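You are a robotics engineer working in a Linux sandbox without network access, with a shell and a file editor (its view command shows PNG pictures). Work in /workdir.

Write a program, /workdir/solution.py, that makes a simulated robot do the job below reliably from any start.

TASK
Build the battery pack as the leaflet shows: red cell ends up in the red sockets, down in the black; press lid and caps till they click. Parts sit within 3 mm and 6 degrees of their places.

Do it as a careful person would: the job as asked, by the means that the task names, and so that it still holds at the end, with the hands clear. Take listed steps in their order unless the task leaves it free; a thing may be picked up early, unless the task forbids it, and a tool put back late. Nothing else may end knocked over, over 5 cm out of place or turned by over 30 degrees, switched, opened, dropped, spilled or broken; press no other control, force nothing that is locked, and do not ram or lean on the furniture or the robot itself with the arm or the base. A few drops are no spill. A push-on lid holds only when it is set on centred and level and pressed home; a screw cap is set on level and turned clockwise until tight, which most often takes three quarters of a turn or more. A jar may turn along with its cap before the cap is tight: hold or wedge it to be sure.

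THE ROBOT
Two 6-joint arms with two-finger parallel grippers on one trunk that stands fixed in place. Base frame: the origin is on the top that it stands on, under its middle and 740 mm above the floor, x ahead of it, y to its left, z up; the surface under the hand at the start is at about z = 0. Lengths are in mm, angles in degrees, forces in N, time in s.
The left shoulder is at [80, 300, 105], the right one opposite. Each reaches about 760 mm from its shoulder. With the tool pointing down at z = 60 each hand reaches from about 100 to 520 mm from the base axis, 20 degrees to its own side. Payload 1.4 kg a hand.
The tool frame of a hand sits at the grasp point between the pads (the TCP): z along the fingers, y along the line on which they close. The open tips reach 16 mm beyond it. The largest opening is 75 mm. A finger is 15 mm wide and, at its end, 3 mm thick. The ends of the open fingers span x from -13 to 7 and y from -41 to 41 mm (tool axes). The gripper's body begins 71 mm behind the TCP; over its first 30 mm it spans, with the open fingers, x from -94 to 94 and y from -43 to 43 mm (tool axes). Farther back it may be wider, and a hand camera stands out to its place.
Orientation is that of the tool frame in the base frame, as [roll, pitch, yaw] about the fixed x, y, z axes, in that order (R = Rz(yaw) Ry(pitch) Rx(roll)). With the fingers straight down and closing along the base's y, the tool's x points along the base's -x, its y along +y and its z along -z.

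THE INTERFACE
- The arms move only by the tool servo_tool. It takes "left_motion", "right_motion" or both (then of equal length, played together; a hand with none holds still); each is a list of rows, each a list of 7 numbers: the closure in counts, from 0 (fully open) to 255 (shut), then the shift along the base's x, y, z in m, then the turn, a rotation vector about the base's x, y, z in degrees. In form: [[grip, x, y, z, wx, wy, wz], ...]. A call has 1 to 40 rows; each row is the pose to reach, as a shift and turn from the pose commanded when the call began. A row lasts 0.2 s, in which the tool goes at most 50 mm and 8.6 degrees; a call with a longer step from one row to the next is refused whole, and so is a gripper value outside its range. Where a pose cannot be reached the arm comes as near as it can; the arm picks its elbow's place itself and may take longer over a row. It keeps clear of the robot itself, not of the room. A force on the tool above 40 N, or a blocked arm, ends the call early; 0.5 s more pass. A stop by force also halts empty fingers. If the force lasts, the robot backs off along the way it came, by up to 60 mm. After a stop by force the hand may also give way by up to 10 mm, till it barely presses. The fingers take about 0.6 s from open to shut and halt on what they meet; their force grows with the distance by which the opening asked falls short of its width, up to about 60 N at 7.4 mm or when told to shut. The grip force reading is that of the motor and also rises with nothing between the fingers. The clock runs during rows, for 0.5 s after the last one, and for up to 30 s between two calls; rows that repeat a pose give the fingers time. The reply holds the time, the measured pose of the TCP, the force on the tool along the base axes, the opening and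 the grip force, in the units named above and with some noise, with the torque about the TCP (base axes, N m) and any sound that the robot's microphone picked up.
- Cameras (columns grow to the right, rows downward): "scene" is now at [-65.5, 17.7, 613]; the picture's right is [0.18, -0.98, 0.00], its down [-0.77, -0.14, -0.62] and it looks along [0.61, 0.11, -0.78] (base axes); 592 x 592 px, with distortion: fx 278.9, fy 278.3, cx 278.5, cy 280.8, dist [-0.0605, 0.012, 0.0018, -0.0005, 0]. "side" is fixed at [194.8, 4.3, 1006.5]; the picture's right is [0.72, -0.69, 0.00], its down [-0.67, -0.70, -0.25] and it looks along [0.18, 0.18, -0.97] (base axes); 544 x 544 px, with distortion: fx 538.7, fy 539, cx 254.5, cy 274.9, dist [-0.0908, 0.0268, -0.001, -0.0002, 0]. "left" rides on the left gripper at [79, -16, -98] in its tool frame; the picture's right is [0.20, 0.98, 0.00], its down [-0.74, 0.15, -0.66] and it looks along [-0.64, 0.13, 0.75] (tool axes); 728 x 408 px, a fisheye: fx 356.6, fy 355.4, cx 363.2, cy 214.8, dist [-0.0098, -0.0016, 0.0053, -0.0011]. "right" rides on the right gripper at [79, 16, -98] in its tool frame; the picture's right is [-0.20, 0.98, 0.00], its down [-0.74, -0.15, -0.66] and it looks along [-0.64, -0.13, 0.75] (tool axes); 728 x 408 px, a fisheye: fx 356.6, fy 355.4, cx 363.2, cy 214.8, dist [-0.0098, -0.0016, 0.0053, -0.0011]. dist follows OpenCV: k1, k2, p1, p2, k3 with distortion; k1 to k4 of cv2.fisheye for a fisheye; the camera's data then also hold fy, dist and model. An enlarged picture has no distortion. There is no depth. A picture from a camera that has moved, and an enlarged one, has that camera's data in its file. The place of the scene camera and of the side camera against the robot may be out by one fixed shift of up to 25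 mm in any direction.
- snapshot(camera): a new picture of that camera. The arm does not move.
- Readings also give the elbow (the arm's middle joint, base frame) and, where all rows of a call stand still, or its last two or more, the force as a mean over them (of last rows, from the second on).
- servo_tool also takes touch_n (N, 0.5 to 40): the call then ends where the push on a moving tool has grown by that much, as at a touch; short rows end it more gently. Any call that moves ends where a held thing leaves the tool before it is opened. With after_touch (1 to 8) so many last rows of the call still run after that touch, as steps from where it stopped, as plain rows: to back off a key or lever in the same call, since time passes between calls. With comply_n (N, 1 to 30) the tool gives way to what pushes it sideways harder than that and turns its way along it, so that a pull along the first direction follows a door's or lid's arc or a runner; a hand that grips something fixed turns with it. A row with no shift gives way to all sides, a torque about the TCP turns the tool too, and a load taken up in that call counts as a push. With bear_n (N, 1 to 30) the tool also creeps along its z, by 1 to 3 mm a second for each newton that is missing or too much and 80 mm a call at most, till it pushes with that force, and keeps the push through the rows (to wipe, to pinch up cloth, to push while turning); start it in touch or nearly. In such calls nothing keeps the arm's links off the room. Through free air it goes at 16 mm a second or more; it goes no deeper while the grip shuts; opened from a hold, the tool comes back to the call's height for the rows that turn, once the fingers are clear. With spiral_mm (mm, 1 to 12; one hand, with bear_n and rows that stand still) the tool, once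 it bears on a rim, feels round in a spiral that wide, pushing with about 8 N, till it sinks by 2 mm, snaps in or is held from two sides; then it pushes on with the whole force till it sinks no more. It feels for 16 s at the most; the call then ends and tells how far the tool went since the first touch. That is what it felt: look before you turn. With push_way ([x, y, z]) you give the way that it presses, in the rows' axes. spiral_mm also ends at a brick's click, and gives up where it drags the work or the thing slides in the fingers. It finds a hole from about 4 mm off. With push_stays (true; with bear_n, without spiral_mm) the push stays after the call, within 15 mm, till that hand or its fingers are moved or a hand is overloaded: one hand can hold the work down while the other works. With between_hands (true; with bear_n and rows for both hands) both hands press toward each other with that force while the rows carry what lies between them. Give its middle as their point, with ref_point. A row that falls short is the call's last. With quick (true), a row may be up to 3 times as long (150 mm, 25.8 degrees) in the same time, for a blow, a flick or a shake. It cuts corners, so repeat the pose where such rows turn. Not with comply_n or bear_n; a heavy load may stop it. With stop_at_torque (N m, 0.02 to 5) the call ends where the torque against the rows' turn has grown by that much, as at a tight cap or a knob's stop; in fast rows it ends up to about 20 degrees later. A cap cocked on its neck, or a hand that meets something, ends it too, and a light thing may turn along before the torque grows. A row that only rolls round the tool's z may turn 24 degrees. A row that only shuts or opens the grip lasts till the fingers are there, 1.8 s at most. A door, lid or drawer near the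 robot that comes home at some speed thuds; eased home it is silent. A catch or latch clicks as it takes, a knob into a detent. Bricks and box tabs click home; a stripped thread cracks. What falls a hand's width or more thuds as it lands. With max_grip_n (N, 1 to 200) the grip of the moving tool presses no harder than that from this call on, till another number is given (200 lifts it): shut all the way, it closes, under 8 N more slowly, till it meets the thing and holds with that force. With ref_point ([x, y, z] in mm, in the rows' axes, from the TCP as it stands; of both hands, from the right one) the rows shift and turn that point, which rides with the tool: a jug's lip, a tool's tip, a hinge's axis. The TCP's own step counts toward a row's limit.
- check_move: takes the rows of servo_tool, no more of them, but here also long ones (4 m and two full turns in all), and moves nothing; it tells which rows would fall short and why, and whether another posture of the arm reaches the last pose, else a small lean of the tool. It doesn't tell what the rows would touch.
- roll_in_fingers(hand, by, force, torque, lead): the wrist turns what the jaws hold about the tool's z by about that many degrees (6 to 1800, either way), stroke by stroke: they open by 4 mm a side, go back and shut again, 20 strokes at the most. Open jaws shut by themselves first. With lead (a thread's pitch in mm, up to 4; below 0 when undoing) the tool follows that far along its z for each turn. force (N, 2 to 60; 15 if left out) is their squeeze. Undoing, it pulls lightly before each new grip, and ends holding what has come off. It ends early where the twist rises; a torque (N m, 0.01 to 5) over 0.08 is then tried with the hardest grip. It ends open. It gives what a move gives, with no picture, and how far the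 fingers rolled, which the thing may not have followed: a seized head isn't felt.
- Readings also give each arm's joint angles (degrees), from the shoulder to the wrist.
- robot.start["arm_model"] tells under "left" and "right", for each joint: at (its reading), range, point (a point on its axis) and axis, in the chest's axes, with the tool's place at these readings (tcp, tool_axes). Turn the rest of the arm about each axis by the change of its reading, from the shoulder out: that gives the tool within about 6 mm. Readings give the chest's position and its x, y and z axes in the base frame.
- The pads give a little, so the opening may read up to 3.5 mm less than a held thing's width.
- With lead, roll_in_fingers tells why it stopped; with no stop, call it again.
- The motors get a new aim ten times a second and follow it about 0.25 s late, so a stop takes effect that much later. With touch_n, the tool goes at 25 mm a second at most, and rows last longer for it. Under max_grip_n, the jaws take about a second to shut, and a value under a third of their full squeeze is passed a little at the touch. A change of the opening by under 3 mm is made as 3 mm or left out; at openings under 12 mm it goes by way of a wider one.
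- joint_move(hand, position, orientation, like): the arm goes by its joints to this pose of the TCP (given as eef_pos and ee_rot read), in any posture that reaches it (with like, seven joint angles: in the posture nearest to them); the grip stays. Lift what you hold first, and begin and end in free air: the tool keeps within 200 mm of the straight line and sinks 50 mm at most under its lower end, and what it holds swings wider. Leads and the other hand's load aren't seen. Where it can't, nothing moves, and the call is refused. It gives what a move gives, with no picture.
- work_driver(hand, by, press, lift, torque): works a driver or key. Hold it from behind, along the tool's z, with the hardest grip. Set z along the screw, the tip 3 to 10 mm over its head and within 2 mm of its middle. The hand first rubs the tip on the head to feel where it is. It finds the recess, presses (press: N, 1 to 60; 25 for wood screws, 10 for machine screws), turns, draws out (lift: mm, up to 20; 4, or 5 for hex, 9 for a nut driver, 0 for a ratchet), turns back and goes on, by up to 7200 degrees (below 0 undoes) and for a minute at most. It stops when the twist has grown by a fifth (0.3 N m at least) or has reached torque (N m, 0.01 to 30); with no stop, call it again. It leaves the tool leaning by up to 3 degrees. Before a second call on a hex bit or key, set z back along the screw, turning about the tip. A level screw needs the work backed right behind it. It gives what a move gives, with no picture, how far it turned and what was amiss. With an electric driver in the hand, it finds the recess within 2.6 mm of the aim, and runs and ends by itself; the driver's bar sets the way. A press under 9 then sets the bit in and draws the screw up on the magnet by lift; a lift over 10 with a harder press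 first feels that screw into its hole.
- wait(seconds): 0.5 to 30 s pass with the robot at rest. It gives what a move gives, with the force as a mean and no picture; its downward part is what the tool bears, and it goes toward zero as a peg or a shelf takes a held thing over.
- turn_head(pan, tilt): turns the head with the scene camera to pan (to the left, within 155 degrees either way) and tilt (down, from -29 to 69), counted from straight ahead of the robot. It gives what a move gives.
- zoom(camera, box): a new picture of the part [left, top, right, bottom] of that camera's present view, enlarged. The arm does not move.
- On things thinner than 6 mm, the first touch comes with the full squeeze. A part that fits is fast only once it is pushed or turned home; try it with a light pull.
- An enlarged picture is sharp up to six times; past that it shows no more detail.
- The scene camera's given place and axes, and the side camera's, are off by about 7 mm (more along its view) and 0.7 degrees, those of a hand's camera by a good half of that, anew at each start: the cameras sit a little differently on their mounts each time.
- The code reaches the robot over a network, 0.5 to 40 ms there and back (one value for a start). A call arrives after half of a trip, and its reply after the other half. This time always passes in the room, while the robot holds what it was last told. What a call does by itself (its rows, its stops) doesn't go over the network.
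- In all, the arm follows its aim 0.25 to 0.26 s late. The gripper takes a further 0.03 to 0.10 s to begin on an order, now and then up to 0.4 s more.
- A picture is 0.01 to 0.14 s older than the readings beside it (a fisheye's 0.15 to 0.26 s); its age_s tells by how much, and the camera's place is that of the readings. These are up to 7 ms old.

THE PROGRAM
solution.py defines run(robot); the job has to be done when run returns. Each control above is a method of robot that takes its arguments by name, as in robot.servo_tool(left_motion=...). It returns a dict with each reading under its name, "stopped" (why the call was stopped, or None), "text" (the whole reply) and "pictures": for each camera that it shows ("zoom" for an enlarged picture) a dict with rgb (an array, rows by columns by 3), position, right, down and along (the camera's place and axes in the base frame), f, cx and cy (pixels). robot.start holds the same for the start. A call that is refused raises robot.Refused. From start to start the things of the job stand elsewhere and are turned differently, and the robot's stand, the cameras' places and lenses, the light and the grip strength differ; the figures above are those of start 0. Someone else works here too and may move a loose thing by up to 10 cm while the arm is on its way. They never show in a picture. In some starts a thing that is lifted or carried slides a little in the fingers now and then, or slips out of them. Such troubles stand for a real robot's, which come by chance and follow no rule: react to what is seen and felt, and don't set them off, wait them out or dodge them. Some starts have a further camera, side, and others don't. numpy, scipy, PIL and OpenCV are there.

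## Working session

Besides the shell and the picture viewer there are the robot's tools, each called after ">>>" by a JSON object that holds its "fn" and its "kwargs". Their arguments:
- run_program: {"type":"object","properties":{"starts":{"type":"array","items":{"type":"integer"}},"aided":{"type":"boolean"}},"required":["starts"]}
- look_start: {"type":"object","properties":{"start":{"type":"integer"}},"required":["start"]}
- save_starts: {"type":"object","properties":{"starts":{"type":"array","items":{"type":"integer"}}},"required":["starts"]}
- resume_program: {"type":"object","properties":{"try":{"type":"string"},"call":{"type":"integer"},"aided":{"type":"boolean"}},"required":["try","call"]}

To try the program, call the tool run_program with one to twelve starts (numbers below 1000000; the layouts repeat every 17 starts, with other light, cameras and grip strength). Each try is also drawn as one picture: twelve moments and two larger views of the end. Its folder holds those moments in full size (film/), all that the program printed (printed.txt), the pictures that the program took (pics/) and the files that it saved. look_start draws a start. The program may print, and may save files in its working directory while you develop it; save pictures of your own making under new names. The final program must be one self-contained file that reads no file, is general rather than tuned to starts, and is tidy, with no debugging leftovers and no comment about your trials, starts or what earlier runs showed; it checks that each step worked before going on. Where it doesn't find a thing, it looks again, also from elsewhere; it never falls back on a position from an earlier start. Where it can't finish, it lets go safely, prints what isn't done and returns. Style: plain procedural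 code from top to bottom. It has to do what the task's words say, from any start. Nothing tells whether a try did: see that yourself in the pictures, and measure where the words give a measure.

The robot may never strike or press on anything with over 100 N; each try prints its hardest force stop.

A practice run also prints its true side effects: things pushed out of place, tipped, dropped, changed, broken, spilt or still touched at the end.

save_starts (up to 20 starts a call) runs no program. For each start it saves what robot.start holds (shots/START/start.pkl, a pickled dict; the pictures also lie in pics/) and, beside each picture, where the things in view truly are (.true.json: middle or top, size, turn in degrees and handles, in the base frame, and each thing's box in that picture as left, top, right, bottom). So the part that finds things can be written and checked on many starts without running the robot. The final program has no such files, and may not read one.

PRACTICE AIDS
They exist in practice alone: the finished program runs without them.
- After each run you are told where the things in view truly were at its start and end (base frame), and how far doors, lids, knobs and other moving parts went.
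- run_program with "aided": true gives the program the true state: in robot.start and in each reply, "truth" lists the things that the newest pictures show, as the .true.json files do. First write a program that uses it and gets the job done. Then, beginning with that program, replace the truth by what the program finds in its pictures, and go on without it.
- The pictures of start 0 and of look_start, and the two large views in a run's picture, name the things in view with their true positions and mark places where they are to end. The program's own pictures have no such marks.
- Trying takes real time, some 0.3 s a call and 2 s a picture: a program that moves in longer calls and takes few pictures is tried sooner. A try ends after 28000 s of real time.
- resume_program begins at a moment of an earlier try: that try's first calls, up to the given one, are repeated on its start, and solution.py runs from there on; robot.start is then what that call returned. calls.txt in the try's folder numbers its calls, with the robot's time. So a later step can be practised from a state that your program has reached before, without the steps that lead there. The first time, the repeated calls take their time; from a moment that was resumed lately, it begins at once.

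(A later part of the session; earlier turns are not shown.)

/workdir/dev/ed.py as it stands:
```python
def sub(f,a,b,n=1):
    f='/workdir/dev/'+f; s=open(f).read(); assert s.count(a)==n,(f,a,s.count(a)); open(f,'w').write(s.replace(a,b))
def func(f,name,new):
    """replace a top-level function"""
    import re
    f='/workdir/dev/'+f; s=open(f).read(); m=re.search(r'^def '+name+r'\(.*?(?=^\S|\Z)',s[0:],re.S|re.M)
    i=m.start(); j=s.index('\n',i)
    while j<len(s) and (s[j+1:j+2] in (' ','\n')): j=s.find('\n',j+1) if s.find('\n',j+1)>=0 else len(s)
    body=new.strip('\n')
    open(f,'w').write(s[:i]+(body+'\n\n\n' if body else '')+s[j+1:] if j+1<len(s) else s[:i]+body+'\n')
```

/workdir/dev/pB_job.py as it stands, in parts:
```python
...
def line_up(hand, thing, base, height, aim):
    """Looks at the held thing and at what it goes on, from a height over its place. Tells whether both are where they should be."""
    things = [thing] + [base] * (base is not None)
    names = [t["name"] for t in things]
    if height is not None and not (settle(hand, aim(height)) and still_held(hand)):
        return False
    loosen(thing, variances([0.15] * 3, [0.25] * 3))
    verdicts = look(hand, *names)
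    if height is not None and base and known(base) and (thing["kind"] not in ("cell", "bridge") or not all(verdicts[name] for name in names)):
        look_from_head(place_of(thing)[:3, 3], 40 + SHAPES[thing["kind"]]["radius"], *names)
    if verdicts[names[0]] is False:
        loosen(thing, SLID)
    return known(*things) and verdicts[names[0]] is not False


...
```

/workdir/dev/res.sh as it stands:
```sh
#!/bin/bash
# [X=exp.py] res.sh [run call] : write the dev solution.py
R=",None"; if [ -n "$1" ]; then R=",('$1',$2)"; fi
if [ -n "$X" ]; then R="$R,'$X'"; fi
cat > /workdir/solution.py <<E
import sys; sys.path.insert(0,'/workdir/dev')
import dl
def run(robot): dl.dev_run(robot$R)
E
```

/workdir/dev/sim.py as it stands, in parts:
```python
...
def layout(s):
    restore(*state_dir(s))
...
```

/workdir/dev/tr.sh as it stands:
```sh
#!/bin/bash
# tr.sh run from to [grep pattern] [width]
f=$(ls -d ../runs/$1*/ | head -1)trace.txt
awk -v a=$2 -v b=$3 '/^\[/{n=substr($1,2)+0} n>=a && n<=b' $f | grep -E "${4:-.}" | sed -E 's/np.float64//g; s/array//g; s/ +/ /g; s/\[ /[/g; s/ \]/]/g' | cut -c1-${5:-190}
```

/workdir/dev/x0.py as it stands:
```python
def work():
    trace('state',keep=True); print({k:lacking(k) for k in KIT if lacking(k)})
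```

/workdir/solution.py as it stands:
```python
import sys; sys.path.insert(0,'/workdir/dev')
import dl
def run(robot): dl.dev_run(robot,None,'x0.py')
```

```bash
cd /workdir/dev; export OMP_NUM_THREADS=1; cat sim.py; python sim.py 1 2; timeout 500 python t14.py 1 2>&1 | tail -22 | cut -c1-200
```

```text
# offline layouts
from dl import *
import dl
def state_dir(s):
    ds=[d for d in sorted(glob.glob('/workdir/runs/*_start*')) if int(d.split('/')[-1][:3])>=14 and int(d.split('start')[1])%17==s and os.path.exists(d+'/log.pkl')]
    for d in ds[::-1]:
        L=pickle.load(open(d+'/log.pkl','rb'))
        if len(L)>3 and L[3] and L[1][0][0]!='none': return d,min(L[3])
def layout(s):
    restore(*state_dir(s))
RGB=dict(table=(235,225,200),grey=(120,120,125),black=(20,20,20),red=(220,40,40),teal=(20,150,160),yellow=(230,200,30),orange=(240,130,20),green=(30,140,60),silver=(190,190,200),gold=(200,170,60),wood=(200,150,90),grip=(70,70,70),white=(255,255,255),ink=(100,100,200),any=(150,120,150))
def top(box=(0,-700,820,700),s=0.6,extra=()):
    xs,ys=np.meshgrid(np.arange(box[2],box[0],-1/s),np.arange(box[3],box[1],-1/s),indexing='ij')
    eye=np.array([(box[0]+box[2])/2,(box[1]+box[3])/2,2e4]); d=unit(np.stack([xs,ys,0*xs],-1).reshape(-1,3)-eye)
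    dep,paint,body,nrm=cast(whole_scene()[:len(THINGS)]+[(STANDS,np.eye(4))]+list(extra),eye,d)
    im=np.array([RGB[p] for p in PAINTS],float)[paint]*(0.5+0.5*nrm[:,2:])
    im[(body<0)&~BARE[bench_cells(eye+d*dep[:,None])]]*=0.8
    return im.reshape(xs.shape+(3,)).astype(np.uint8)
if __name__=='__main__':
    ims=[]
    for a in sys.argv[1:]:
        layout(int(a)); im=top(); cv2.putText(im,a,(4,20),0,0.7,(0,0,255),2); ims.append(im)
    save('/tmp/a.png',grid(ims,2))
[0] plan cell rounds 12 moves 1 cost 2.2 [0.9, 1.3]
[0] plan cell rounds 9 moves 1 cost 1.9 [0.9, 1.0]
[0] plan cell rounds 8 moves 1 cost 1.9 [0.9, 1.0]
[0] plan cell rounds 4 moves 1 cost 1.8 [0.9, 0.9]
[0] plan cell rounds 17 moves 1 cost 2.2 [0.9, 1.3]
[0] plan cell rounds 9 moves 1 cost 2.1 [1.0, 1.1]
[0] plan cell rounds 8 moves 1 cost 2.1 [1.1, 1.1]
[0] plan cell rounds 6 moves 1 cost 2.2 [1.0, 1.1]
[0] plan bridge rounds 4 moves 1 cost 2.3 [0.9, 1.4]
[0] plan bridge rounds 3 moves 1 cost 2.6 [1.2, 1.4]
[0] plan bridge rounds 4 moves 1 cost 2.9 [1.4, 1.4]
[0] plan bridge rounds 1 moves 1 cost 3.2 [1.8, 1.4]
[0] plan board rounds 48 moves 3 cost 22.1 [1.0, 1.1, 2.2, 3.2, 2.3, 2.3]
[0] plan board rounds 8 moves 2 cost 15.0 [2.2, 3.2, 2.3, 2.3]
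[0] plan board rounds 7 moves 1 cost 3.6 [1.3, 2.3]
[0] plan lid rounds 1 moves 1 cost 2.1 [1.1, 1.0]
[0] plan red_cap rounds 1 moves 1 cost 4.7 [2.4, 2.3]
1 32 celL2 celL2 celL2 celL2 celL2 celL2 celL2 celL2 briR2 briR3 briL3 briR3 (R22) (R15stand) boaR4 lidL2/l10 redR5/l20 (slide[-113.  113.]t38R3) (slide[-25.  25.]t10R1) (slide[-25.  25.]t10R1) (slide
```

View /tmp/a.png

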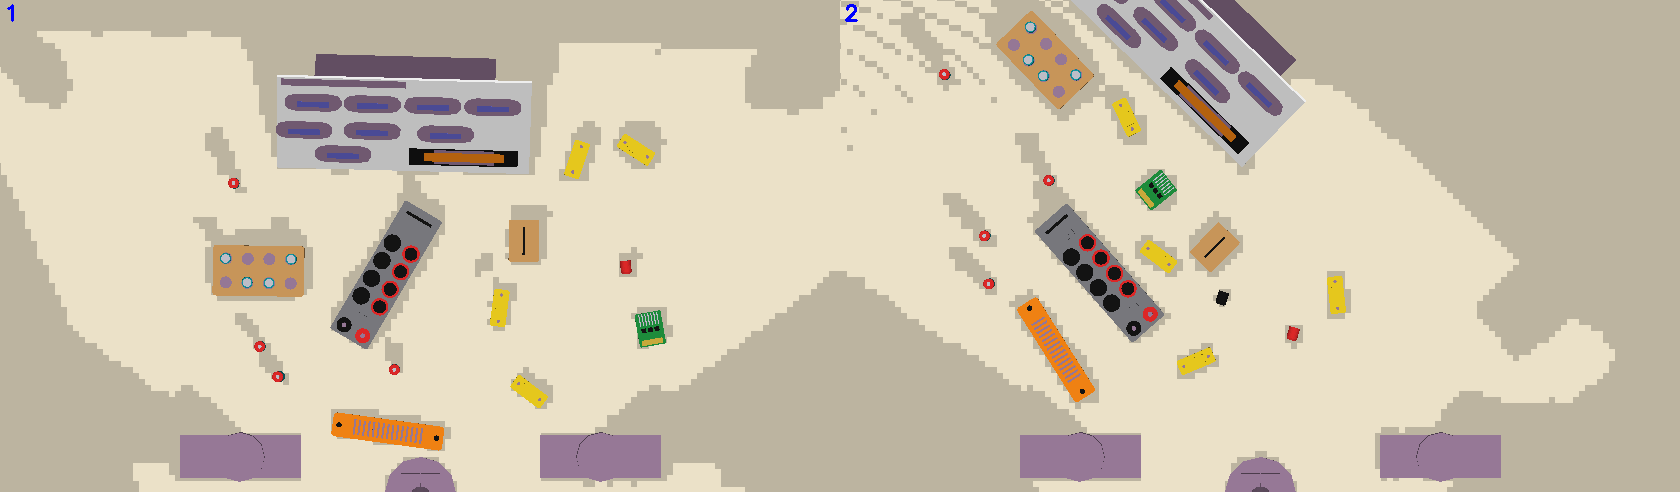

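```bash
cd /workdir/dev; export OMP_NUM_THREADS=1; cat > /tmp/q.py <<'E'
import sys; sys.path.insert(0,'/workdir/dev')
from sim import *
layout(1)
for t in THINGS: print(t['name'],t['T'][:3,3],t['T'][:3,2])
E
python /tmp/q.py | grep cap; grep -h "guess black" ../runs/021_start*/trace.txt | cut -c1-170 | head -30; ls ../runs | tail -12
```

```text
black_cap [ 445.97 -729.86   11.01] [-0.01 -0.01 -1.  ]
red_cap [ 375.3  -342.12    9.04] [-0.99 -0.11 -0.  ]
[10] guess black_cap [329.46  64.62   8.59] area [377.22 347.65 335.76 302.31] edges [0.63 0.68 0.59 0.7 ] colour [0.9  0.89 0.89 0.88] shown [1. 1. 1. 1.]
[8] guess black_cap [ 770.51 -351.57   12.98] area [112.64  90.88] edges [0.13 0.14] colour [0.19 0.2 ] shown [1. 1.]
[10] guess black_cap [ 322.76 -113.28    8.47] area [351.96 351.91 324.92 324.87] edges [0.72 0.87 0.73 0.88] colour [0.96 0.93 0.95 0.94] shown [1. 1. 1. 1.]
[14] guess black_cap [ 487.26 -204.92    9.4 ] area [366.3  353.4  328.35 307.52] edges [0.64 0.74 0.34 0.26] colour [0.89 0.93 0.85 0.88] shown [1. 1. 1. 1.]
[6] guess black_cap [199.47 456.8    8.43] area [357.33 355.16 347.95 316.94] edges [0.22 0.25 0.23 0.23] colour [0.9  0.87 0.88 0.89] shown [1. 1. 1. 1.]
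[6] guess black_cap [196.98 460.39   2.28] area [245.45 241.43 220.95 217.36] edges [0.17 0.21 0.25 0.32] colour [0.89 0.87 0.86 0.87] shown [1. 1. 1. 1.]
[6] guess black_cap [199.44 465.4   10.81] area [239.71 226.52 211.59] edges [0.22 0.11 0.1 ] colour [0.87 0.87 0.88] shown [1. 1. 1.]
[6] guess black_cap [192.75 451.45  13.11] area [211.94] edges [0.14] colour [0.87] shown [1.]
[10] guess black_cap [ 277.82 -494.3     8.73] area [341.88 299.22 248.04 234.07] edges [0.85 0.96 0.84 0.28] colour [0.81 0.83 0.8  0.65] shown [1. 1. 1. 1.]
[9] guess black_cap [605.3  214.12   8.8 ] area [395.17 386.12 368.43 339.79] edges [0.65 0.63 0.78 0.76] colour [0.95 0.95 0.96 0.96] shown [1. 1. 1. 1.]
[13] guess black_cap [ 648.06 -421.24    9.01] area [371.01 361.64 327.46 298.56] edges [0.79 0.8  0.78 0.27] colour [0.93 0.93 0.95 0.78] shown [1. 1. 1. 1.]
[9] guess black_cap [ 447.6  -732.22    7.55] area [399.02 398.98 398.97 278.72] edges [0.1  0.09 0.05 0.4 ] colour [1.   1.   1.   0.91] shown [1. 1. 1. 1.]
016_start8
017_start0
018_start0
019_start0
020_start0
021_start19
021_start21
021_start23
021_start28
021_start29
021_start30
021_start35
```

```bash
cd /workdir/dev; ./res.sh; cat ../solution.py
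```

```text
import sys; sys.path.insert(0,'/workdir/dev')
import dl
def run(robot): dl.dev_run(robot,None)
```

>>> {"fn": "run_program", "kwargs": {"starts": [17,46], "aided": true}}

```text
start 17: the program ran to its end; ended at 1320 s after 897 calls; force stops 0; side effects: none; picture: runs/022_start17/film.png
truly, at the start (base frame, mm): cell holder middle [369.0, 173.0, 48.0], turned 117.0 degrees; pack cell middle [728.0, 426.0, 33.0], turned -130.0 degrees; pack cell middle [453.0, 355.0, 33.0], turned 53.0 degrees; pack cell middle [428.0, 298.0, 33.0], turned -42.0 degrees; pack cell middle [482.0, 311.0, 33.0], turned 83.0 degrees; pack cell middle [592.0, 271.0, 38.0], turned -131.0 degrees; pack cell middle [538.0, 271.0, 38.0], turned -131.0 degrees; pack cell middle [514.0, 244.0, 38.0], turned -131.0 degrees; pack cell middle [521.0, 190.0, 38.0], turned -131.0 degrees; contact bridge middle [341.0, -115.0, 12.0], turned -4.0 degrees; contact bridge middle [158.0, 232.0, 12.0], turned 112.0 degrees; contact bridge middle [186.0, 118.0, 12.0], turned -44.0 degrees; contact bridge middle [143.0, -64.0, 12.0], turned 130.0 degrees; balancer board middle [226.0, 307.0, 7.0], turned 99.0 degrees; pack lid middle [371.0, 442.0, 5.0], turned 72.0 degrees; red terminal cap middle [201.0, -35.0, 9.0], turned -48.0 degrees
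truly, at the end (base frame, mm): cell holder middle [369.0, 173.0, 48.0], turned 117.0 degrees; pack cell middle [362.0, 226.0, 40.0], turned -114.0 degrees; pack cell middle [408.0, 135.0, 40.0], turned 21.0 degrees; pack cell middle [378.0, 196.0, 40.0], turned -102.0 degrees; pack cell middle [393.0, 165.0, 40.0], turned 23.0 degrees; pack cell middle [330.0, 210.0, 40.0], turned -111.0 degrees; pack cell middle [346.0, 180.0, 40.0], turned 170.0 degrees; pack cell middle [361.0, 149.0, 40.0], turned 138.0 degrees; pack cell middle [376.0, 119.0, 40.0], turned -146.0 degrees; contact bridge middle [362.0, 188.0, 75.0], turned 116.0 degrees; contact bridge middle [346.0, 218.0, 75.0], turned 117.0 degrees; contact bridge middle [377.0, 157.0, 75.0], turned 117.0 degrees; contact bridge middle [392.0, 127.0, 75.0], turned -64.0 degrees; balancer board middle [320.0, 269.0, 35.0], turned -63.0 degrees; pack lid middle [299.0, 468.0, 5.0], turned 22.0 degrees; red terminal cap middle [201.0, -35.0, 9.0], turned -48.0 degrees
~~~~^^
  File "/workdir/dev/pB_job.py", line 326, in work
    carry_out(move)
    ~~~~~~~~~^^^^^^
  File "/workdir/dev/pB_job.py", line 294, in carry_out
    worked = shove(move) if "slide" in move else set_down(move) if thing["on"] in HANDS else take_up(move)
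                                                 ~~~~~~~~^^^^^^
  File "/workdir/dev/pB_job.py", line 168, in set_down
    return sits(hand, thing, base, local, goal.get("seat"))
  File "/workdir/dev/pB_job.py", line 173, in sits
    names, middle = [thing["name"]] + [base["name"]] * (base is not None), SHAPES[thing["kind"]]["middle"]
                                       ~~~~^^^^^^^^
TypeError: 'NoneType' object is not subscriptable

calls 897 real 1541 clock 1319.6

start 46: the program ran to its end; ended at 1027 s after 572 calls; force stops 0; side effects: none; picture: runs/022_start46/film.png
truly, at the start (base frame, mm): cell holder middle [380.0, 38.0, 48.0], turned 0.0 degrees; pack cell middle [300.0, -147.0, 33.0], turned -124.0 degrees; pack cell middle [171.0, -49.0, 33.0], turned -156.0 degrees; pack cell middle [382.0, 192.0, 33.0], turned 84.0 degrees; pack cell middle [312.0, -92.0, 33.0], turned -180.0 degrees; pack cell middle [85.0, 98.0, 38.0], turned 23.0 degrees; pack cell middle [134.0, 75.0, 38.0], turned 23.0 degrees; pack cell middle [167.0, 89.0, 38.0], turned 23.0 degrees; pack cell middle [184.0, 140.0, 38.0], turned 23.0 degrees; contact bridge middle [762.0, 102.0, 12.0], turned -45.0 degrees; contact bridge middle [628.0, -45.0, 12.0], turned -161.0 degrees; contact bridge middle [442.0, 153.0, 12.0], turned -48.0 degrees; contact bridge middle [500.0, -177.0, 12.0], turned -64.0 degrees; balancer board middle [689.0, 183.0, 7.0], turned -14.0 degrees; pack lid middle [443.0, -70.0, 5.0], turned -7.0 degrees; red terminal cap middle [625.0, 67.0, 9.0], turned 162.0 degrees
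truly, at the end (base frame, mm): cell holder middle [380.0, 38.0, 48.0], turned 0.0 degrees; pack cell middle [329.0, 20.0, 40.0], turned -173.0 degrees; pack cell middle [397.0, 20.0, 40.0], turned -88.0 degrees; pack cell middle [431.0, 20.0, 40.0], turned 112.0 degrees; pack cell middle [363.0, 20.0, 40.0], turned 151.0 degrees; pack cell middle [397.0, 56.0, 40.0], turned 92.0 degrees; pack cell middle [329.0, 56.0, 40.0], turned 95.0 degrees; pack cell middle [363.0, 56.0, 40.0], turned 15.0 degrees; pack cell middle [431.0, 56.0, 40.0], turned 74.0 degrees; contact bridge middle [329.0, 38.0, 75.0], turned 0.0 degrees; contact bridge middle [363.0, 38.0, 75.0], turned 179.0 degrees; contact bridge middle [431.0, 38.0, 75.0], turned 0.0 degrees; contact bridge middle [397.0, 38.0, 75.0], turned 0.0 degrees; balancer board middle [299.0, 152.0, 7.0], turned 40.0 degrees; pack lid middle [443.0, -70.0, 5.0], turned -7.0 degrees; red terminal cap middle [625.0, 67.0, 9.0], turned 162.0 degrees
~~~~^^
  File "/workdir/dev/pB_job.py", line 326, in work
    carry_out(move)
    ~~~~~~~~~^^^^^^
  File "/workdir/dev/pB_job.py", line 294, in carry_out
    worked = shove(move) if "slide" in move else set_down(move) if thing["on"] in HANDS else take_up(move)
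                                                 ~~~~~~~~^^^^^^
  File "/workdir/dev/pB_job.py", line 168, in set_down
    return sits(hand, thing, base, local, goal.get("seat"))
  File "/workdir/dev/pB_job.py", line 173, in sits
    names, middle = [thing["name"]] + [base["name"]] * (base is not None), SHAPES[thing["kind"]]["middle"]
                                       ~~~~^^^^^^^^
TypeError: 'NoneType' object is not subscriptable

calls 572 real 1027 clock 1027.1
```

```bash
cd /workdir/dev; python - <<'E'
from ed import *
sub('pB_job.py','''[thing["name"]] + [base["name"]] * (base is not None), SHAPES''','''[t["name"] for t in (thing, base) if t], SHAPES''')
sub('pB_job.py','''    things = [thing] + [base] * (base is not None)
''','''    things = [t for t in (thing, base) if t]
''')
E
./tr.sh 022_start17 0 2000 "MOVE|not |bad width|forget|survey|peeked|after release" 150
```

```text
[16] survey {}
[27] peeked {}
[27] MOVE left cell 2 None [515.15 195.5 37.8] -> cell at (-51, 18) [370.43 123.76 39.57] tilt 30 30 grasp [5. 0. -31.66]
[44] MOVE left cell 2 left [516.59 194.85 65.91] -> cell at (-51, 18) [371.14 122.67 39.6] tilt 30 30 grasp [5.05 0. -32.75]
[63] after release cell 2 True 0.8 0.3
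[63] MOVE left cell 3 None [510.3 248.52 37.56] -> cell at (-17, 18) [355.86 153.4 39.75] tilt 21 20 grasp [3.42 0. -32.4]
[78] MOVE left cell 3 left [511.8 246.79 65.67] -> cell at (-17, 18) [356.57 152.09 39.77] tilt 21 20 grasp [4.07 -0. -32.98]
[97] after release cell 3 True 0.8 0.6
[97] MOVE left cell None [535.92 274.35 37.21] -> cell at (17, 18) [341.5 182.6 39.86] tilt 20 20 grasp [3.42 0. -32.4]
[109] MOVE left cell left [537.45 273.7 66.3] -> cell at (17, 18) [341.94 182.15 39.84] tilt 21 20 grasp [2.75 0. -32.43]
[129] after release cell True 1.0 0.1
[129] MOVE left cell 4 None [591.72 274.53 36.91] -> cell at (51, 18) [326.97 212.34 39.8] tilt 31 30 grasp [5. 0. -31.66]
[144] MOVE left cell 4 left [592.27 274.66 68.18] -> cell at (51, 18) [327.03 212.2 39.8] tilt 31 30 grasp [4.87 0. -32.82]
[164] after release cell 4 True 0.4 0.5
[164] MOVE left cell 6 None [426.04 300.57 32.41] -> cell at (-51, -18) [404.98 137. 39.68] tilt 10 10 grasp [1.74 0. 32.85]
[172] not seen or not workable cell 6 True 3 1.8028535027208574 16.76019742525225
[173] MOVE left cell 5 None [450.62 358.3 32.67] -> cell at (-51, -18) [404.58 138.27 39.64] tilt 10 10 grasp [1.74 0. 32.85]
[187] MOVE left cell 5 left [451.38 357.59 43.18] -> cell at (-51, -18) [405.19 137.79 39.62] tilt 10 10 grasp [2.99 -0. 33.79]
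[203] after release cell 5 True 0.3 0.2
[203] MOVE left cell 7 None [480.06 313.8 32.65] -> cell at (-17, -18) [390.31 167.63 39.59] tilt 20 20 grasp [-3.42 0. 32.4]
[218] MOVE left cell 7 left [480.64 313.17 44.73] -> cell at (-17, -18) [390.23 167.39 39.6] tilt 20 20 grasp [-2.75 0. 34.04]
[235] after release cell 7 True 0.4 0.3
[235] MOVE left cell 6 None [426.52 300.08 32.49] -> cell at (17, -18) [375.17 197.52 39.63] tilt 10 10 grasp [-1.74 0. 32.85]
[250] MOVE left cell 6 left [425.67 299.7 42.57] -> cell at (17, -18) [375.11 197.49 39.62] tilt 10 10 grasp [-2.5 0. 33.17]
[271] after release cell 6 True 0.4 0.5
[271] MOVE left cell 8 None [729.4 429.76 32.35] -> None [270. 495. 32.53] tilt 60 60 grasp [-8.66 0. 28.]
[277] not seen or not workable cell 8 True 2 4.695981345885677 32.79231454037027
[278] MOVE left cell 8 None [728.87 429.75 32.43] -> None [270. 495. 32.53] tilt 60 60 grasp [-8.66 0. 28.]
[284] not seen or not workable cell 8 True 3 4.456740799362843 30.781212872604588
[285] MOVE left cell 8 None [728.51 429.68 32.47] -> None [270. 495. 32.53] tilt 60 60 grasp [-8.66 0. 28.]
[289] not seen or not workable cell 8 True 2 5.697197765724586 40.28387843434575
[290] MOVE left cell 8 None [728.17 429.52 32.54] slide [-154.55 -41.41 0.] tilt 52
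[293] not seen or not workable cell 8 True 1 2.3265784997185173 16.760390567188704
[293] MOVE left cell 8 None [728.1 429.45 32.55] slide [-154.55 -41.41 0.] tilt 52
[305] forget cell 8 [728.21 429.42 32.54]
[306] MOVE left cell 8 None [575.27 388.46 32.53] -> cell at (51, -18) [360.12 228.14 39.63] tilt 30 30 grasp [-5. 0. 31.66]
[321] MOVE left cell 8 left [573.91 387.81 43.94] -> cell at (51, -18) [360.15 228.09 39.63] tilt 30 30 grasp [-4.44 0. 33.01]
[346] not placed cell 8
[348] MOVE left cell 8 left [357.67 233.4 77.29] -> cell at (51, -18) [360.29 227.35 39.63] tilt 31 44 grasp [-5.13 1.92 34.19]
[350] not ready high cell 8
[351] MOVE left cell 8 left [357.93 228.9 78.98] -> cell at (51, -18) [360.46 227.08 39.64] tilt 44 47 grasp [-6.41 0.14 31.64]
[372] after release cell 8 True 0.4 0.3
[372] MOVE left bridge 2 None [139.61 -62.69 0.03] -> bridge at (-51, 0) [389.39 127.52 63.09] tilt 20 20 grasp [0. 3.42 32.1]
[376] forget bridge 2 [139.61 -62.69 0.03]
[376] not seen or not workable bridge 2 True 0 inf 0
[376] MOVE left bridge 2 None [81.26 -63.12 0.04] -> bridge at (-51, 0) [389.39 127.45 63.08] tilt 20 20 grasp [0. 3.42 32.1]
[389] MOVE left bridge 2 left [58.72 -65.01 9.33] -> bridge at (-51, 0) [389.36 127.19 63.08] tilt 20 20 grasp [0. 3.1 31.13]
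[406] after release bridge 2 True 0.6 1.0
[406] MOVE left bridge 3 None [183.68 119.38 0.27] -> bridge at (-17, 0) [374.3 157.64 63.1] tilt 10 10 grasp [0. 1.74 32.55]
[419] MOVE left bridge 3 left [184.09 119.1 10.06] -> bridge at (-17, 0) [374.57 157.49 63.11] tilt 10 10 grasp [0. 1.11 32.77]
[440] after release bridge 3 True 0.5 0.3
[440] MOVE left bridge None [336.79 -114.99 0.28] -> bridge at (17, 0) [359.6 187.85 63.11] tilt 20 20 grasp [0. 3.42 32.1]
[451] MOVE left bridge left [336.83 -116.33 12.05] -> bridge at (17, 0) [359.71 187.82 63.11] tilt 20 20 grasp [-0. 2.16 31.56]
[472] after release bridge True 0.6 0.6
[472] MOVE left bridge 4 None [155.97 233.77 0.23] -> bridge at (51, 0) [344.71 218.25 63.13] tilt 0 0 grasp [0. 0. 30.2]
[484] MOVE left bridge 4 left [156.1 234.19 10.96] -> bridge at (51, 0) [344.65 218.23 63.13] tilt 0 0 grasp [0. 0.06 29.83]
[504] after release bridge 4 True 0.6 0.5
[504] MOVE left board None [229.66 280.65 6.72] -> board at (108, 0) [319.33 269.43 7.15] tilt 35 55 grasp [-11.69 0. 43.74]
[517] MOVE left board left [230.68 280.03 17.33] -> board at (108, 0) [319.48 269.25 7.15] tilt 35 55 grasp [-11.71 -0. 43.11]
[544] after release board True 0.5 1.3
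[544] MOVE left lid None [371.14 442.4 -0.15] -> lid at (0, 0) [367.34 172.06 86.88] tilt 10 10 grasp [-1.74 0. 20.35]
[556] MOVE left lid left [370.23 442.83 10.26] -> lid at (0, 0) [367.37 172.06 86.88] tilt 10 10 grasp [-1.74 0. 21.01]
[665] not placed lid
[667] MOVE left lid left [370.11 167.64 110.76] -> lid at (0, 0) [368.01 168.42 86.91] tilt 10 12 grasp [-7.79 -0.38 24.42]
[766] not placed lid
[768] MOVE left lid left [368.55 167.13 116.14] -> lid at (0, 0) [368.36 166.29 86.91] tilt 12 12 grasp [-7.83 -0.34 23.27]
[880] not placed lid
[882] MOVE left lid left [369.12 167.11 115.92] -> None [315. 465. 0.03] tilt 13 14 grasp [-8.18 -0.19 22.4]
```

```bash
cd /workdir/dev; ./tr.sh 022_start46 0 2000 "MOVE|not |bad width|forget|survey|peeked|after " 150
```

```text
[16] survey {}
[26] peeked {}
[26] MOVE left cell 2 None [199.58 138.6 36.89] -> cell at (51, 18) [444.79 50.5 39.47] tilt 19 20 grasp [3.42 0. -32.4]
[32] forget cell 5 [181.06 97.67 37.3]
[40] MOVE left cell 2 left [199.36 136.21 66.08] -> cell at (51, 18) [444.58 49.43 39.39] tilt 20 20 grasp [3.63 -0. -31.99]
[58] after release cell 2 True 0.7 1.1
[58] MOVE left cell 3 None [98.93 96.37 38.] -> cell at (17, 18) [410.34 50.23 39.51] tilt 19 20 grasp [3.42 0. -32.4]
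[70] MOVE left cell 3 left [98.23 94.49 67.37] -> cell at (17, 18) [410.45 49.62 39.54] tilt 20 20 grasp [3.31 -0. -33.05]
[93] after release cell 3 True 0.4 0.6
[93] MOVE left cell 5 None [181.36 85.5 37.62] -> cell at (-17, 18) [376.46 50.21 39.6] tilt 21 20 grasp [3.42 0. -32.4]
[106] MOVE left cell 5 left [181.86 85.85 66.5] -> cell at (-17, 18) [376.29 50.03 39.59] tilt 20 20 grasp [3.6 0. -32.8]
[124] after release cell 5 True 0.5 0.6
[124] MOVE left cell 4 None [147.24 72.73 37.55] -> cell at (-51, 18) [342.28 50.58 39.58] tilt 10 10 grasp [1.74 0. -32.85]
[136] MOVE left cell 4 left [146.43 72.65 66.41] -> cell at (-51, 18) [342.29 50.69 39.63] tilt 9 10 grasp [1.47 -0. -32.83]
[159] after release cell 4 True 0.5 0.4
[159] MOVE left cell None [397.02 186.3 32.31] -> cell at (51, -18) [443.79 13.38 39.73] tilt 30 30 grasp [-5. 0. 31.66]
[171] MOVE left cell left [398.33 189.45 41.87] -> cell at (51, -18) [443.68 13.54 39.66] tilt 29 30 grasp [-5.13 0. 30.61]
[194] after release cell True 0.5 0.5
[194] MOVE left cell 8 None [182.23 -52.07 32.73] -> cell at (17, -18) [409. 13.81 39.64] tilt 20 20 grasp [-3.42 0. 32.4]
[206] MOVE left cell 8 left [180.91 -52.19 44.04] -> cell at (17, -18) [408.92 14.01 39.65] tilt 20 20 grasp [-3.72 -0. 32.4]
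[223] after release cell 8 True 0.2 0.7
[223] MOVE right cell 6 None [322.71 -97.33 32.5] -> cell at (-17, -18) [375.06 14.23 39.66] tilt 20 20 grasp [-3.42 0. 32.4]
[237] MOVE right cell 6 right [322.98 -95.4 43.2] -> cell at (-17, -18) [375.57 14.9 39.64] tilt 20 20 grasp [-3.57 0. 33.23]
[260] after release cell 6 True 0.3 1.4
[260] MOVE right cell 7 None [312.3 -150.45 32.59] -> cell at (-51, -18) [342.97 15.99 39.66] tilt 20 20 grasp [-3.42 0. 32.4]
[274] MOVE right cell 7 right [312.87 -150.1 42.9] -> cell at (-51, -18) [343.17 16.14 39.67] tilt 20 20 grasp [-3.63 -0. 32.64]
[295] after release cell 7 True 0.6 1.9
[295] MOVE left bridge None [457.28 148.19 0.32] -> bridge at (51, 0) [445.34 33.33 63.12] tilt 20 20 grasp [-3.42 0. 32.1]
[312] MOVE left bridge left [457.8 149.22 11.69] -> bridge at (51, 0) [445.34 33.44 63.09] tilt 20 20 grasp [-3.3 0. 32.32]
[335] after release bridge True 0.5 0.8
[335] MOVE right bridge 3 None [512.96 -182.9 0.28] -> bridge at (17, 0) [411.33 33.63 63.09] tilt 30 30 grasp [0. 5. 31.36]
[340] forget bridge 3 [514.4 -181.93 0.28]
[340] not seen or not workable bridge 3 True 0 inf 0
[340] MOVE right bridge 3 None [491.61 -229.46 0.09] -> bridge at (17, 0) [412.24 34.36 63.09] tilt 30 30 grasp [0. 5. 31.36]
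[354] MOVE right bridge 3 right [491. -229.46 10.07] -> bridge at (17, 0) [412.18 34.36 63.06] tilt 30 30 grasp [-0. 4.74 32.57]
[376] after release bridge 3 True 0.5 1.0
[376] MOVE right bridge 4 None [643.68 -49.96 0.24] -> bridge at (-17, 0) [378.33 34.84 63.06] tilt 50 50 grasp [-7.66 0. 29.13]
[391] MOVE right bridge 4 right [643.71 -52.41 10.39] -> bridge at (-17, 0) [378.14 34.75 63.08] tilt 51 50 grasp [-6.94 -0. 31.31]
[414] after release bridge 4 True 0.7 0.6
[414] MOVE left bridge 2 None [779.07 96.37 0.05] slide [-51.96 -30. 0.] tilt 60
[433] forget bridge 2 [779.33 96.39 0.06]
[434] after shove bridge 2
[434] MOVE left bridge 2 None [769.04 94.44 0.06] slide [-120.74 32.35 0.] tilt 60
[448] forget bridge 2 [768.64 94.32 0.16]
[449] forget stand [586.17 128.52 -0.35]
[449] after shove bridge 2
[449] MOVE left bridge 2 None [719.9 107.75 0.1] slide [-86.93 23.29 0.] tilt 45
[466] forget bridge 2 [719.8 107.97 0.4]
[467] after shove bridge 2
[467] MOVE left bridge 2 None [639.06 127.95 0.09] -> bridge at (-51, 0) [344.12 35.12 63.09] tilt 40 40 grasp [-6.43 0. 30.36]
[482] MOVE left bridge 2 left [639.66 129.03 11.84] -> bridge at (-51, 0) [344.14 35.12 63.09] tilt 40 40 grasp [-5.62 0. 31.71]
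[503] after release bridge 2 True 0.6 1.1
[503] MOVE left board None [679.4 185.4 6.49] slide [-17.5 -30.31 0.] tilt 45
[519] forget board [679.42 185.45 6.5]
[520] after shove board
[525] survey {}
[525] peeked {}
[525] MOVE left board None [681.8 187.37 6.96] slide [-77.94 -45. 0.] tilt 45
[540] forget board [682.64 187.26 6.67]
[541] after shove board
[541] MOVE left board None [612.68 150.02 6.99] -> None [293.55 132. 7.] tilt 41 40 grasp [-11.16 0. 31.57]
[556] MOVE left board left [612.81 150.56 16.95] -> None [293.55 132. 7.] tilt 40 40 grasp [-11.62 0. 32.07]
```

```bash
cd /workdir/dev; ./tr.sh 022_start17 556 600 "drive|lower|sight (lid|holder)|TRUTH|again" 210 | head -90
```

```text
[556] drive left rows 4 off [0.03 0.09 0.02] [-0.24 0.05 -1.32] F [0.5 -0.8 -1.7] w 39.1 
[559] drive left rows 55 off [0.54 -0.13 -0.33] [-1.19 1.19 0.19] F [-1.8 2. -0.6] w 38.9 
[560] again holder 0.26 0 ((0.26), ([1.01, -0.09, -0. , -0. , -0. , -0.12]))
[560] sight holder share 0.26 count 16 surprise 0 spread 1.4 [0.09 -0.08 -0.03 -0.01 -0. -0.03]
[560] again lid 0.9 105 ((0.88), ([5.7 , -0.28, -4.74, -0.47, 0.5 , -0.18]))
[560] sight lid share 0.88 count 159 surprise 8 spread 0.8 [5.7 -0.28 -4.74 -0.47 0.5 -0.18]
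[560] again holder 0.25 0 ((0.2), ([-0.71, 0.21, -0. , -0. , -0. , -0.11]))
[560] sight holder share 0.25 count 15 surprise 0 spread 0.7 [0.01 0.17 0.05 0.01 -0. -0.]
[561] drive left rows 3 off [-0.03 0.2 0.1] [0.3 -0.48 0.19] F [3.6 -2.6 1.2] w 38.9 
[562] drive left rows 3 off [-0.16 0.16 0.12] [0.86 0.26 -0.6] F [2.3 -2.1 0.6] w 38.9 
[563] drive left rows 3 off [-0.16 0.17 0.14] [0.84 0.37 -0.51] F [1.9 -1.2 1.1] w 38.9 
[564] drive left rows 3 off [-0.03 -0.1 0.09] [0.64 -0.33 0.09] F [3.3 0.4 1.4] w 38.9 
[565] sight lid share 0.83 count 154 surprise 0 spread 0.7 [0.06 -0.02 -0.06 0.02 0. -0.03]
[566] sight holder share 0.87 count 357 surprise 1 spread 1.0 [0.05 0.17 0.45 -0. 0.01 0.04]
[566] sight lid share 0.61 count 254 surprise 4 spread 1.4 [-0.1 0.51 -0.16 -0.71 -0.09 0.1]
[567] drive left rows 3 off [-0.16 0.12 -0.14] [-0.05 -0.81 0.05] F [4.6 -0.2 1.1] w 38.9 
[568] drive left rows 3 off [-0.17 -0.1 -0.17] [0.35 -0.55 -0.06] F [2.2 -0.1 0.] w 38.9 
[569] drive left rows 3 off [-0.17 -0.1 -0.17] [0.34 -0.55 -0.06] F [2.6 -0.4 -0.1] w 38.9 
[570] drive left rows 3 off [-0.17 -0.1 -0.17] [0.24 -0.55 -0.06] F [2.8 -0.6 0.1] w 38.9 
[571] sight lid share 0.86 count 152 surprise 0 spread 0.6 [0.1 0. -0.13 0.21 0.02 -0.04]
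[571] again holder 0.22 0 ((0.07), ([-0. , 0.12, -0. , -0. , -0. , -0.09]))
[571] sight holder share 0.22 count 15 surprise 0 spread 0.6 [0.02 0.08 0.02 0. -0. -0.]
[572] sight holder share 0.86 count 344 surprise 1 spread 1.0 [0.04 0.12 0.36 -0. 0. 0.04]
[572] sight lid share 0.66 count 249 surprise 1 spread 1.3 [0.07 0.27 -0.22 -0.36 -0.06 0.08]
[573] drive left rows 3 off [0.28 -0.17 0.22] [0.07 -0.17 -0.12] F [-1.8 1. -1.3] w 38.9 
[573] before lowering lid [0.22 0.24 0.26 0.21 0.13 0.11]
 TRUTH lid err [4.2 -7. 0.4] true [365.0, 180.0, 102.0] tilt 1
[574] drive left rows 5 off [0.13 -0.59 0.27] [-0.12 -0.52 5.88] F [0.7 -1.1 16.] w 38.9 {'touch_n': 22.0} 
[574] lower 1.5 left 7.3 [0.7 -1.1 16.]
[575] drive left rows 4 off [0.24 -0.3 0.33] [1.36 -0.64 0.46] F [-3.6 2.5 -1.3] w 39.0 
[576] drive left rows 3 off [0.26 -0.23 0.24] [0.27 -0.22 0.32] F [1.9 -1.5 1.4] w 39.0 
[577] drive left rows 3 off [0.27 -0.21 0.21] [0.07 -0.46 0.2] F [1.5 -1.3 0.3] w 39.0 
[578] drive left rows 3 off [-0.3 0.06 -0.19] [0.27 -0.26 -0.] F [-1. -0.1 -0.9] w 39.0 
[579] drive left rows 3 off [-0.09 0.13 -0.05] [-0.24 -0.12 -0.55] F [2.2 -0.7 0.4] w 39.0 
[580] again holder 0.24 0 ((0.1), ([-0. , 0.33, -0. , -0. , -0. , -3.17]))
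[580] sight holder share 0.24 count 18 surprise 0 spread 0.7 [-0.03 -0.27 -0.04 -0.01 0. 0.01]
[580] sight lid share 0.89 count 156 surprise 0 spread 1.2 [0.1 0.07 0.03 0.61 -0.28 0.06]
[580] again holder 0.25 0 ((0.02), ([0. , 0.53, -0. , 0. , 0. , 0.56]))
[580] sight holder share 0.25 count 18 surprise 0 spread 0.6 [-0.01 -0. -0. -0. -0. 0.]
[581] sight holder share 0.87 count 358 surprise 1 spread 1.0 [0.02 0.1 0.36 0. 0.01 0.03]
[581] sight lid share 0.58 count 261 surprise 2 spread 1.4 [-0.03 0.15 -0.04 -0.76 0.04 0.01]
[582] drive left rows 3 off [0.05 -0.27 -0.16] [0.5 -0.31 0.74] F [-2.3 1. -1.9] w 39.0 
[583] drive left rows 3 off [-0.14 0.07 0.07] [0.26 0.36 0.4] F [-2.7 0.7 -1.] w 39.0 
[584] drive left rows 3 off [-0.1 0.06 0.07] [0.3 0.47 0.4] F [-2.1 0.5 -1.9] w 39.0 
[585] drive left rows 3 off [-0.05 0.19 -0.05] [0.6 -0.03 -0.2] F [0.8 -0.3 -1.] w 39.0 
[585] before lowering lid [0.28 0.31 0.33 0.26 0.14 0.12]
 TRUTH lid err [4.6 -7.1 0.2] true [365.0, 180.0, 102.0] tilt 1
[586] drive left rows 5 off [0.02 -0.43 -0.02] [-0.19 -0. 5.7] F [2.1 -0.8 15.1] w 39.0 {'touch_n': 22.0} 
[586] lower 1.5 left 6.9 [2.1 -0.8 15.1]
[587] drive left rows 4 off [0.2 -0.04 -0.07] [-0.2 -0.39 0.03] F [-3.9 0.8 -1.7] w 39.0 
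[588] drive left rows 3 off [0.23 0.03 0.01] [0.25 0.11 -1.11] F [0.2 -0.3 0.] w 39.0 
[589] drive left rows 3 off [0.23 0.04 -0.08] [0.34 0.59 -0.51] F [-1.3 -0.8 -1.5] w 39.0 
[590] drive left rows 3 off [-0.08 -0.01 0.01] [-0.2 -0.07 0.29] F [-0.5 -0.7 -1.5] w 39.0 
[591] again holder 0.18 1 ((0.04), ([-2.41, 0.11, 0. , 0. , 0.01, 3.94]))
[591] sight holder share 0.18 count 17 surprise 1 spread 0.8 [-0.01 0.32 0.06 0.02 0. -0.01]
[591] sight lid share 0.85 count 154 surprise 0 spread 1.2 [0.09 -0.05 -0. 0.6 -0.1 -0.07]
[591] again holder 0.18 0 ((0.11), ([-5.19, 0.26, 0. , 0. , 0. , -0.09]))
[591] sight holder share 0.18 count 18 surprise 0 spread 0.6 [0. 0.22 0.06 0.01 -0. -0.01]
[592] sight holder share 0.86 count 348 surprise 0 spread 1.0 [0.03 0.1 0.31 -0. 0. 0.04]
[592] sight lid share 0.61 count 262 surprise 4 spread 1.4 [-0.12 0.47 0.01 -0.82 -0.01 0.05]
[593] drive left rows 3 off [-0.18 0.06 -0.06] [-0.27 -0.27 0.52] F [-2. 0.9 -1.8] w 39.0 
[594] drive left rows 3 off [-0.2 0.03 -0.07] [0.32 0.22 0.6] F [-2.3 0.8 -1.8] w 39.0 
[595] drive left rows 3 off [-0.2 0.03 -0.05] [0.1 0.42 -0.] F [-0.1 -1.3 -0.4] w 39.0 
[595] before lowering lid [0.24 0.27 0.3 0.25 0.14 0.12]
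 TRUTH lid err [4.4 -6.6 0.3] true [366.0, 180.0, 102.0] tilt 1
[596] drive left rows 5 off [-0.12 -0.57 -0.04] [-0.11 -0.34 5.64] F [1. 0.1 17.] w 39.0 {'touch_n': 22.0} 
[596] lower 1.5 left 6.9 [1. 0.1 17.]
[597] drive left rows 4 off [0.08 0.01 -0.02] [0.79 -0.21 -0.18] F [-3.2 2.4 -2.4] w 39.0 
[598] drive left rows 3 off [0.06 -0.05 -0.01] [0.85 -0.19 0.08] F [-2.5 2. -1.1] w 39.0 
[599] drive left rows 3 off [0.15 0.21 -0.05] [-0.35 0.51 -1.02] F [2.1 -0.4 0.8] w 39.0 
[600] drive left rows 3 off [0.11 0.09 -0.02] [0.14 -0.48 -0.06] F [-2.4 1.6 -2.3] w 39.0 
```

```bash
cd /workdir/dev; cat show.py; OMP_NUM_THREADS=1 python show.py 022_start17 560 566
```

```text
# show.py run n1[:x0,y0,x1,y1] ... : draws the belief on logged pictures (S scale, N columns, RAW=1 no overlay)
from dl import *
if os.path.exists('/tmp/a.png'): os.remove('/tmp/a.png')
d=rundir(sys.argv[1]); s=float(os.environ.get('S',1)); ims=[]
_,log,V=pickle.load(open(d+'/log.pkl','rb'))[:3]
for a in sys.argv[2:]:
    n=int(a.split(':')[0]); n=min([i+1 for i,(c,k,r) in enumerate(log) if r['pictures'] and i+1>=n])
    if os.environ.get('RAW') or n not in V: im=cv2.resize(gamma(logpic(d,n)),None,fx=s,fy=s,interpolation=cv2.INTER_CUBIC)
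    else:
        pic,C,scene,names=load_view(d,n,V); im=None
        for i in range(len(names)+2): im=overlay(pic,C,scene,[i],s=s,im=im)
    if ':' in a:
        x0,y0,x1,y1=[int(s*int(v)) for v in a.split(':')[1].split(',')]; im=im[y0:y1,x0:x1].copy()
    cv2.putText(im,str(n),(4,14),0,0.5,(255,255,0)); ims.append(im)
save('/tmp/a.png',grid(ims,int(os.environ.get('N',2))))
```

View /tmp/a.png

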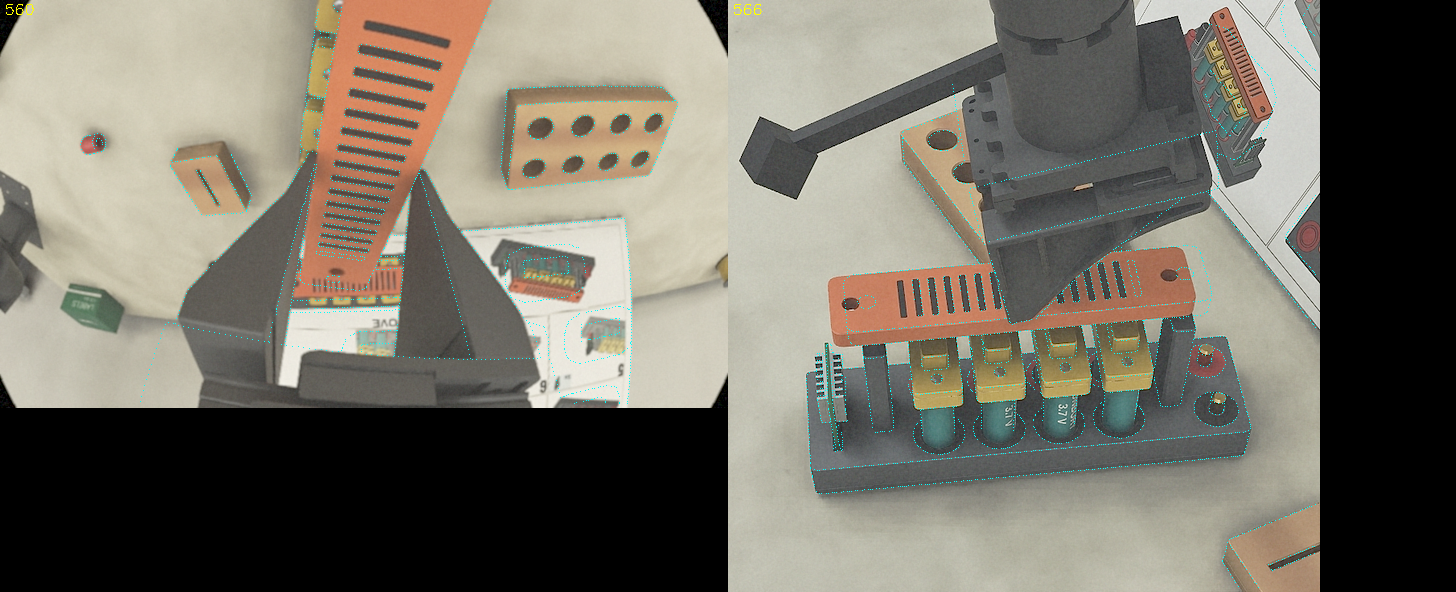

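```bash
cd /workdir/dev; ./tr.sh 022_start17 321 352 "drive|lower|sight (cell 8|holder)|TRUTH|again|not " 200 | head -70
```

```text
[321] drive left rows 4 off [0. -0. -0.] [-0.13 -0.27 -0.3] F [-2.9 -0.2 -2.2] w 17.0 
[323] drive left rows 47 off [0.14 -0. -0.24] [-1.99 0.32 1.36] F [-0.1 0.7 1.2] w 17.0 
[324] sight holder share 0.84 count 275 surprise 1 spread 1.4 [0.1 0.02 -0.29 -0.15 -0.14 -0.04]
[324] sight cell 8 share 0.66 count 80 surprise 4 spread 1.1 [-0.26 -0.02 -1.08 -0.25 1.43 0.]
[325] drive left rows 3 off [-0.07 0.17 -0.02] [1.76 -0.57 -0.13] F [-0.1 -0.6 1.2] w 17.0 
[326] drive left rows 3 off [-0.04 0.31 -0.03] [1.43 -0.16 -0.65] F [2.9 -0.8 0.6] w 17.0 
[327] drive left rows 3 off [0.2 0.18 -0.15] [0.02 -0.85 -1.55] F [2.9 0.1 0.5] w 17.0 
[328] drive left rows 3 off [0.06 -0.08 -0.03] [0.17 0.03 -0.75] F [2. -0.2 0.9] w 17.0 
[329] sight holder share 0.84 count 292 surprise 2 spread 0.8 [0.23 -0.13 -0.39 -0.01 -0.02 0.08]
[329] sight cell 8 share 0.62 count 59 surprise 1 spread 1.0 [-0.3 0.02 -0.22 0.07 0.71 0.]
[330] drive left rows 3 off [0.03 0.09 0.14] [1.08 -0.56 0.66] F [2.4 -0.4 0.9] w 17.0 
[331] drive left rows 3 off [0.06 0.02 0.16] [0.4 0.25 0.14] F [0.5 -0.4 1.2] w 17.0 
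[332] sight holder share 0.82 count 303 surprise 1 spread 0.7 [0.07 -0.24 -0.1 -0.01 -0.04 0.01]
[332] again cell 8 0.54 0 ((0.55), ([-1.38, -0.19, 0.09, -0.06, 1.69, -0.]))
[332] sight cell 8 share 0.54 count 48 surprise 0 spread 0.9 [-0.21 0.01 -0.15 -0. 0.63 -0.]
[333] drive left rows 3 off [0.18 -0.02 0.1] [0.4 -0.19 -1.18] F [0.2 -0.8 -2.3] w 17.0 
[334] drive left rows 3 off [0.23 -0.1 0.2] [0.78 0.21 -0.28] F [0.8 -0.4 -0.7] w 17.0 
[335] drive left rows 3 off [-0.1 -0.04 -0.17] [0.69 0.68 -0.37] F [0.5 -0.8 -0.9] w 17.0 
[336] drive left rows 3 off [-0.12 -0.18 -0.22] [-0.18 -0.1 -0.07] F [2.4 0.3 -1.] w 17.0 
[336] before lowering cell 8 [0.54 0.31 0.35 0.33 0.47 0.66]
 TRUTH cell 8 err [2.4 -1.1 0.3] true [360.0, 228.0, 60.0] tilt 1
[337] drive left rows 5 off [-0.36 -0.45 -0.3] [0.79 -0.77 4.88] F [0.9 -0.3 7.2] w 17.0 {'touch_n': 22.0} 
[337] lower 12.0 left 16.9 [0.9 -0.3 7.2]
[338] drive left rows 4 off [-1.39 -1.56 -0.24] [4.21 -3.42 6.88] F [-0.3 0.2 9.7] w 17.0 {'touch_n': 22.0} 
[338] lower 8.0 left 14.7 [-0.3 0.2 9.7]
[339] drive left rows 3 off [-2.19 -2.45 -0.36] [7.92 -6.38 8.48] F [1.5 -1.1 10.2] w 17.2 {'touch_n': 22.0} 
[339] lower 4.0 left 12.6 [1.5 -1.1 10.2]
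[340] drive left rows 5 off [-0.61 -0.18 0.12] [-1.05 -1.37 1.03] F [0.2 -0.5 -2.2] w 17.2 
[341] drive left rows 3 off [-0.12 -0.09 -0.2] [0.6 -0.76 0.8] F [-3. 1.3 -1.3] w 17.2 
[342] drive left rows 3 off [-0.19 -0.12 -0.17] [0.55 -0.91 1.14] F [-2.5 0.8 -1.1] w 17.2 
[343] drive left rows 3 off [-0.24 -0.06 -0.13] [0.45 -0.51 -0.06] F [2.9 1.2 1.5] w 17.2 
[344] drive left rows 3 off [-0.23 -0.05 -0.] [0.03 -1. 0.13] F [0.4 0.4 -1.6] w 17.2 
[345] sight holder share 0.85 count 302 surprise 2 spread 0.9 [0.22 -0.45 -0.3 -0.04 -0.07 0.06]
[345] again cell 8 0.32 9 ((0.45), ([0.66, 1.52, -1.74, 0.28, 13.28, -0.]))
[345] sight cell 8 share 0.32 count 35 surprise 9 spread 1.4 [-0.14 0.74 1.69 -0.04 2.69 -0.]
[345] again cell 8 0.33 9 ((0.46), ([0.6 , 1.51, -1.8 , 0.26, 13.43, -0.]))
[345] sight cell 8 share 0.33 count 35 surprise 9 spread 1.4 [-0.15 0.74 1.68 -0.05 2.76 -0.]
[346] sight holder share 0.78 count 392 surprise 2 spread 0.9 [-0.04 0.72 0.84 0.02 -0.04 0.06]
[346] again cell 8 0.11 87 ((0.71), ([-7.96, 0.76, 0.12, 5.79, 12.57, -0.]))
[346] sight cell 8 share 0.71 count 53 surprise 19 spread 3.3 [-7.96 0.76 0.12 5.79 12.57 -0.]
[346] not placed cell 8
 TRUTH cell 8 err [2.6 0.5 -2.2] true [355.0, 232.0, 62.0] tilt 16
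[347] drive left rows 6 off [-0.62 -0.59 -0.3] [1.27 -1.44 1.05] F [-0.3 -1. 1.5] w 17.2 
[348] drive left rows 4 off [-0.62 -0.59 -0.3] [1.27 -1.44 1.05] F [-0.9 0.2 1.] w 17.2 
[349] drive left rows 9 off [0.65 0.23 0.05] [-0.96 2.28 -1.46] F [2.2 0.4 0.5] w 17.2 
[350] sight holder share 0.75 count 259 surprise 1 spread 1.1 [-0.7 -0.18 -0.17 -0.08 0.04 -0.09]
[350] sight cell 8 share 0.69 count 54 surprise 13 spread 2.9 [-0.16 -1.51 2.23 -6.8 3.56 0.]
[350] not ready high cell 8
 TRUTH cell 8 err [0.7 0.5 -0.4] true [358.0, 228.0, 79.0] tilt 7
[351] drive left rows 4 off [0.65 0.23 0.05] [-1.06 2.28 -1.56] F [2.7 0.8 1.2] w 17.2 
```

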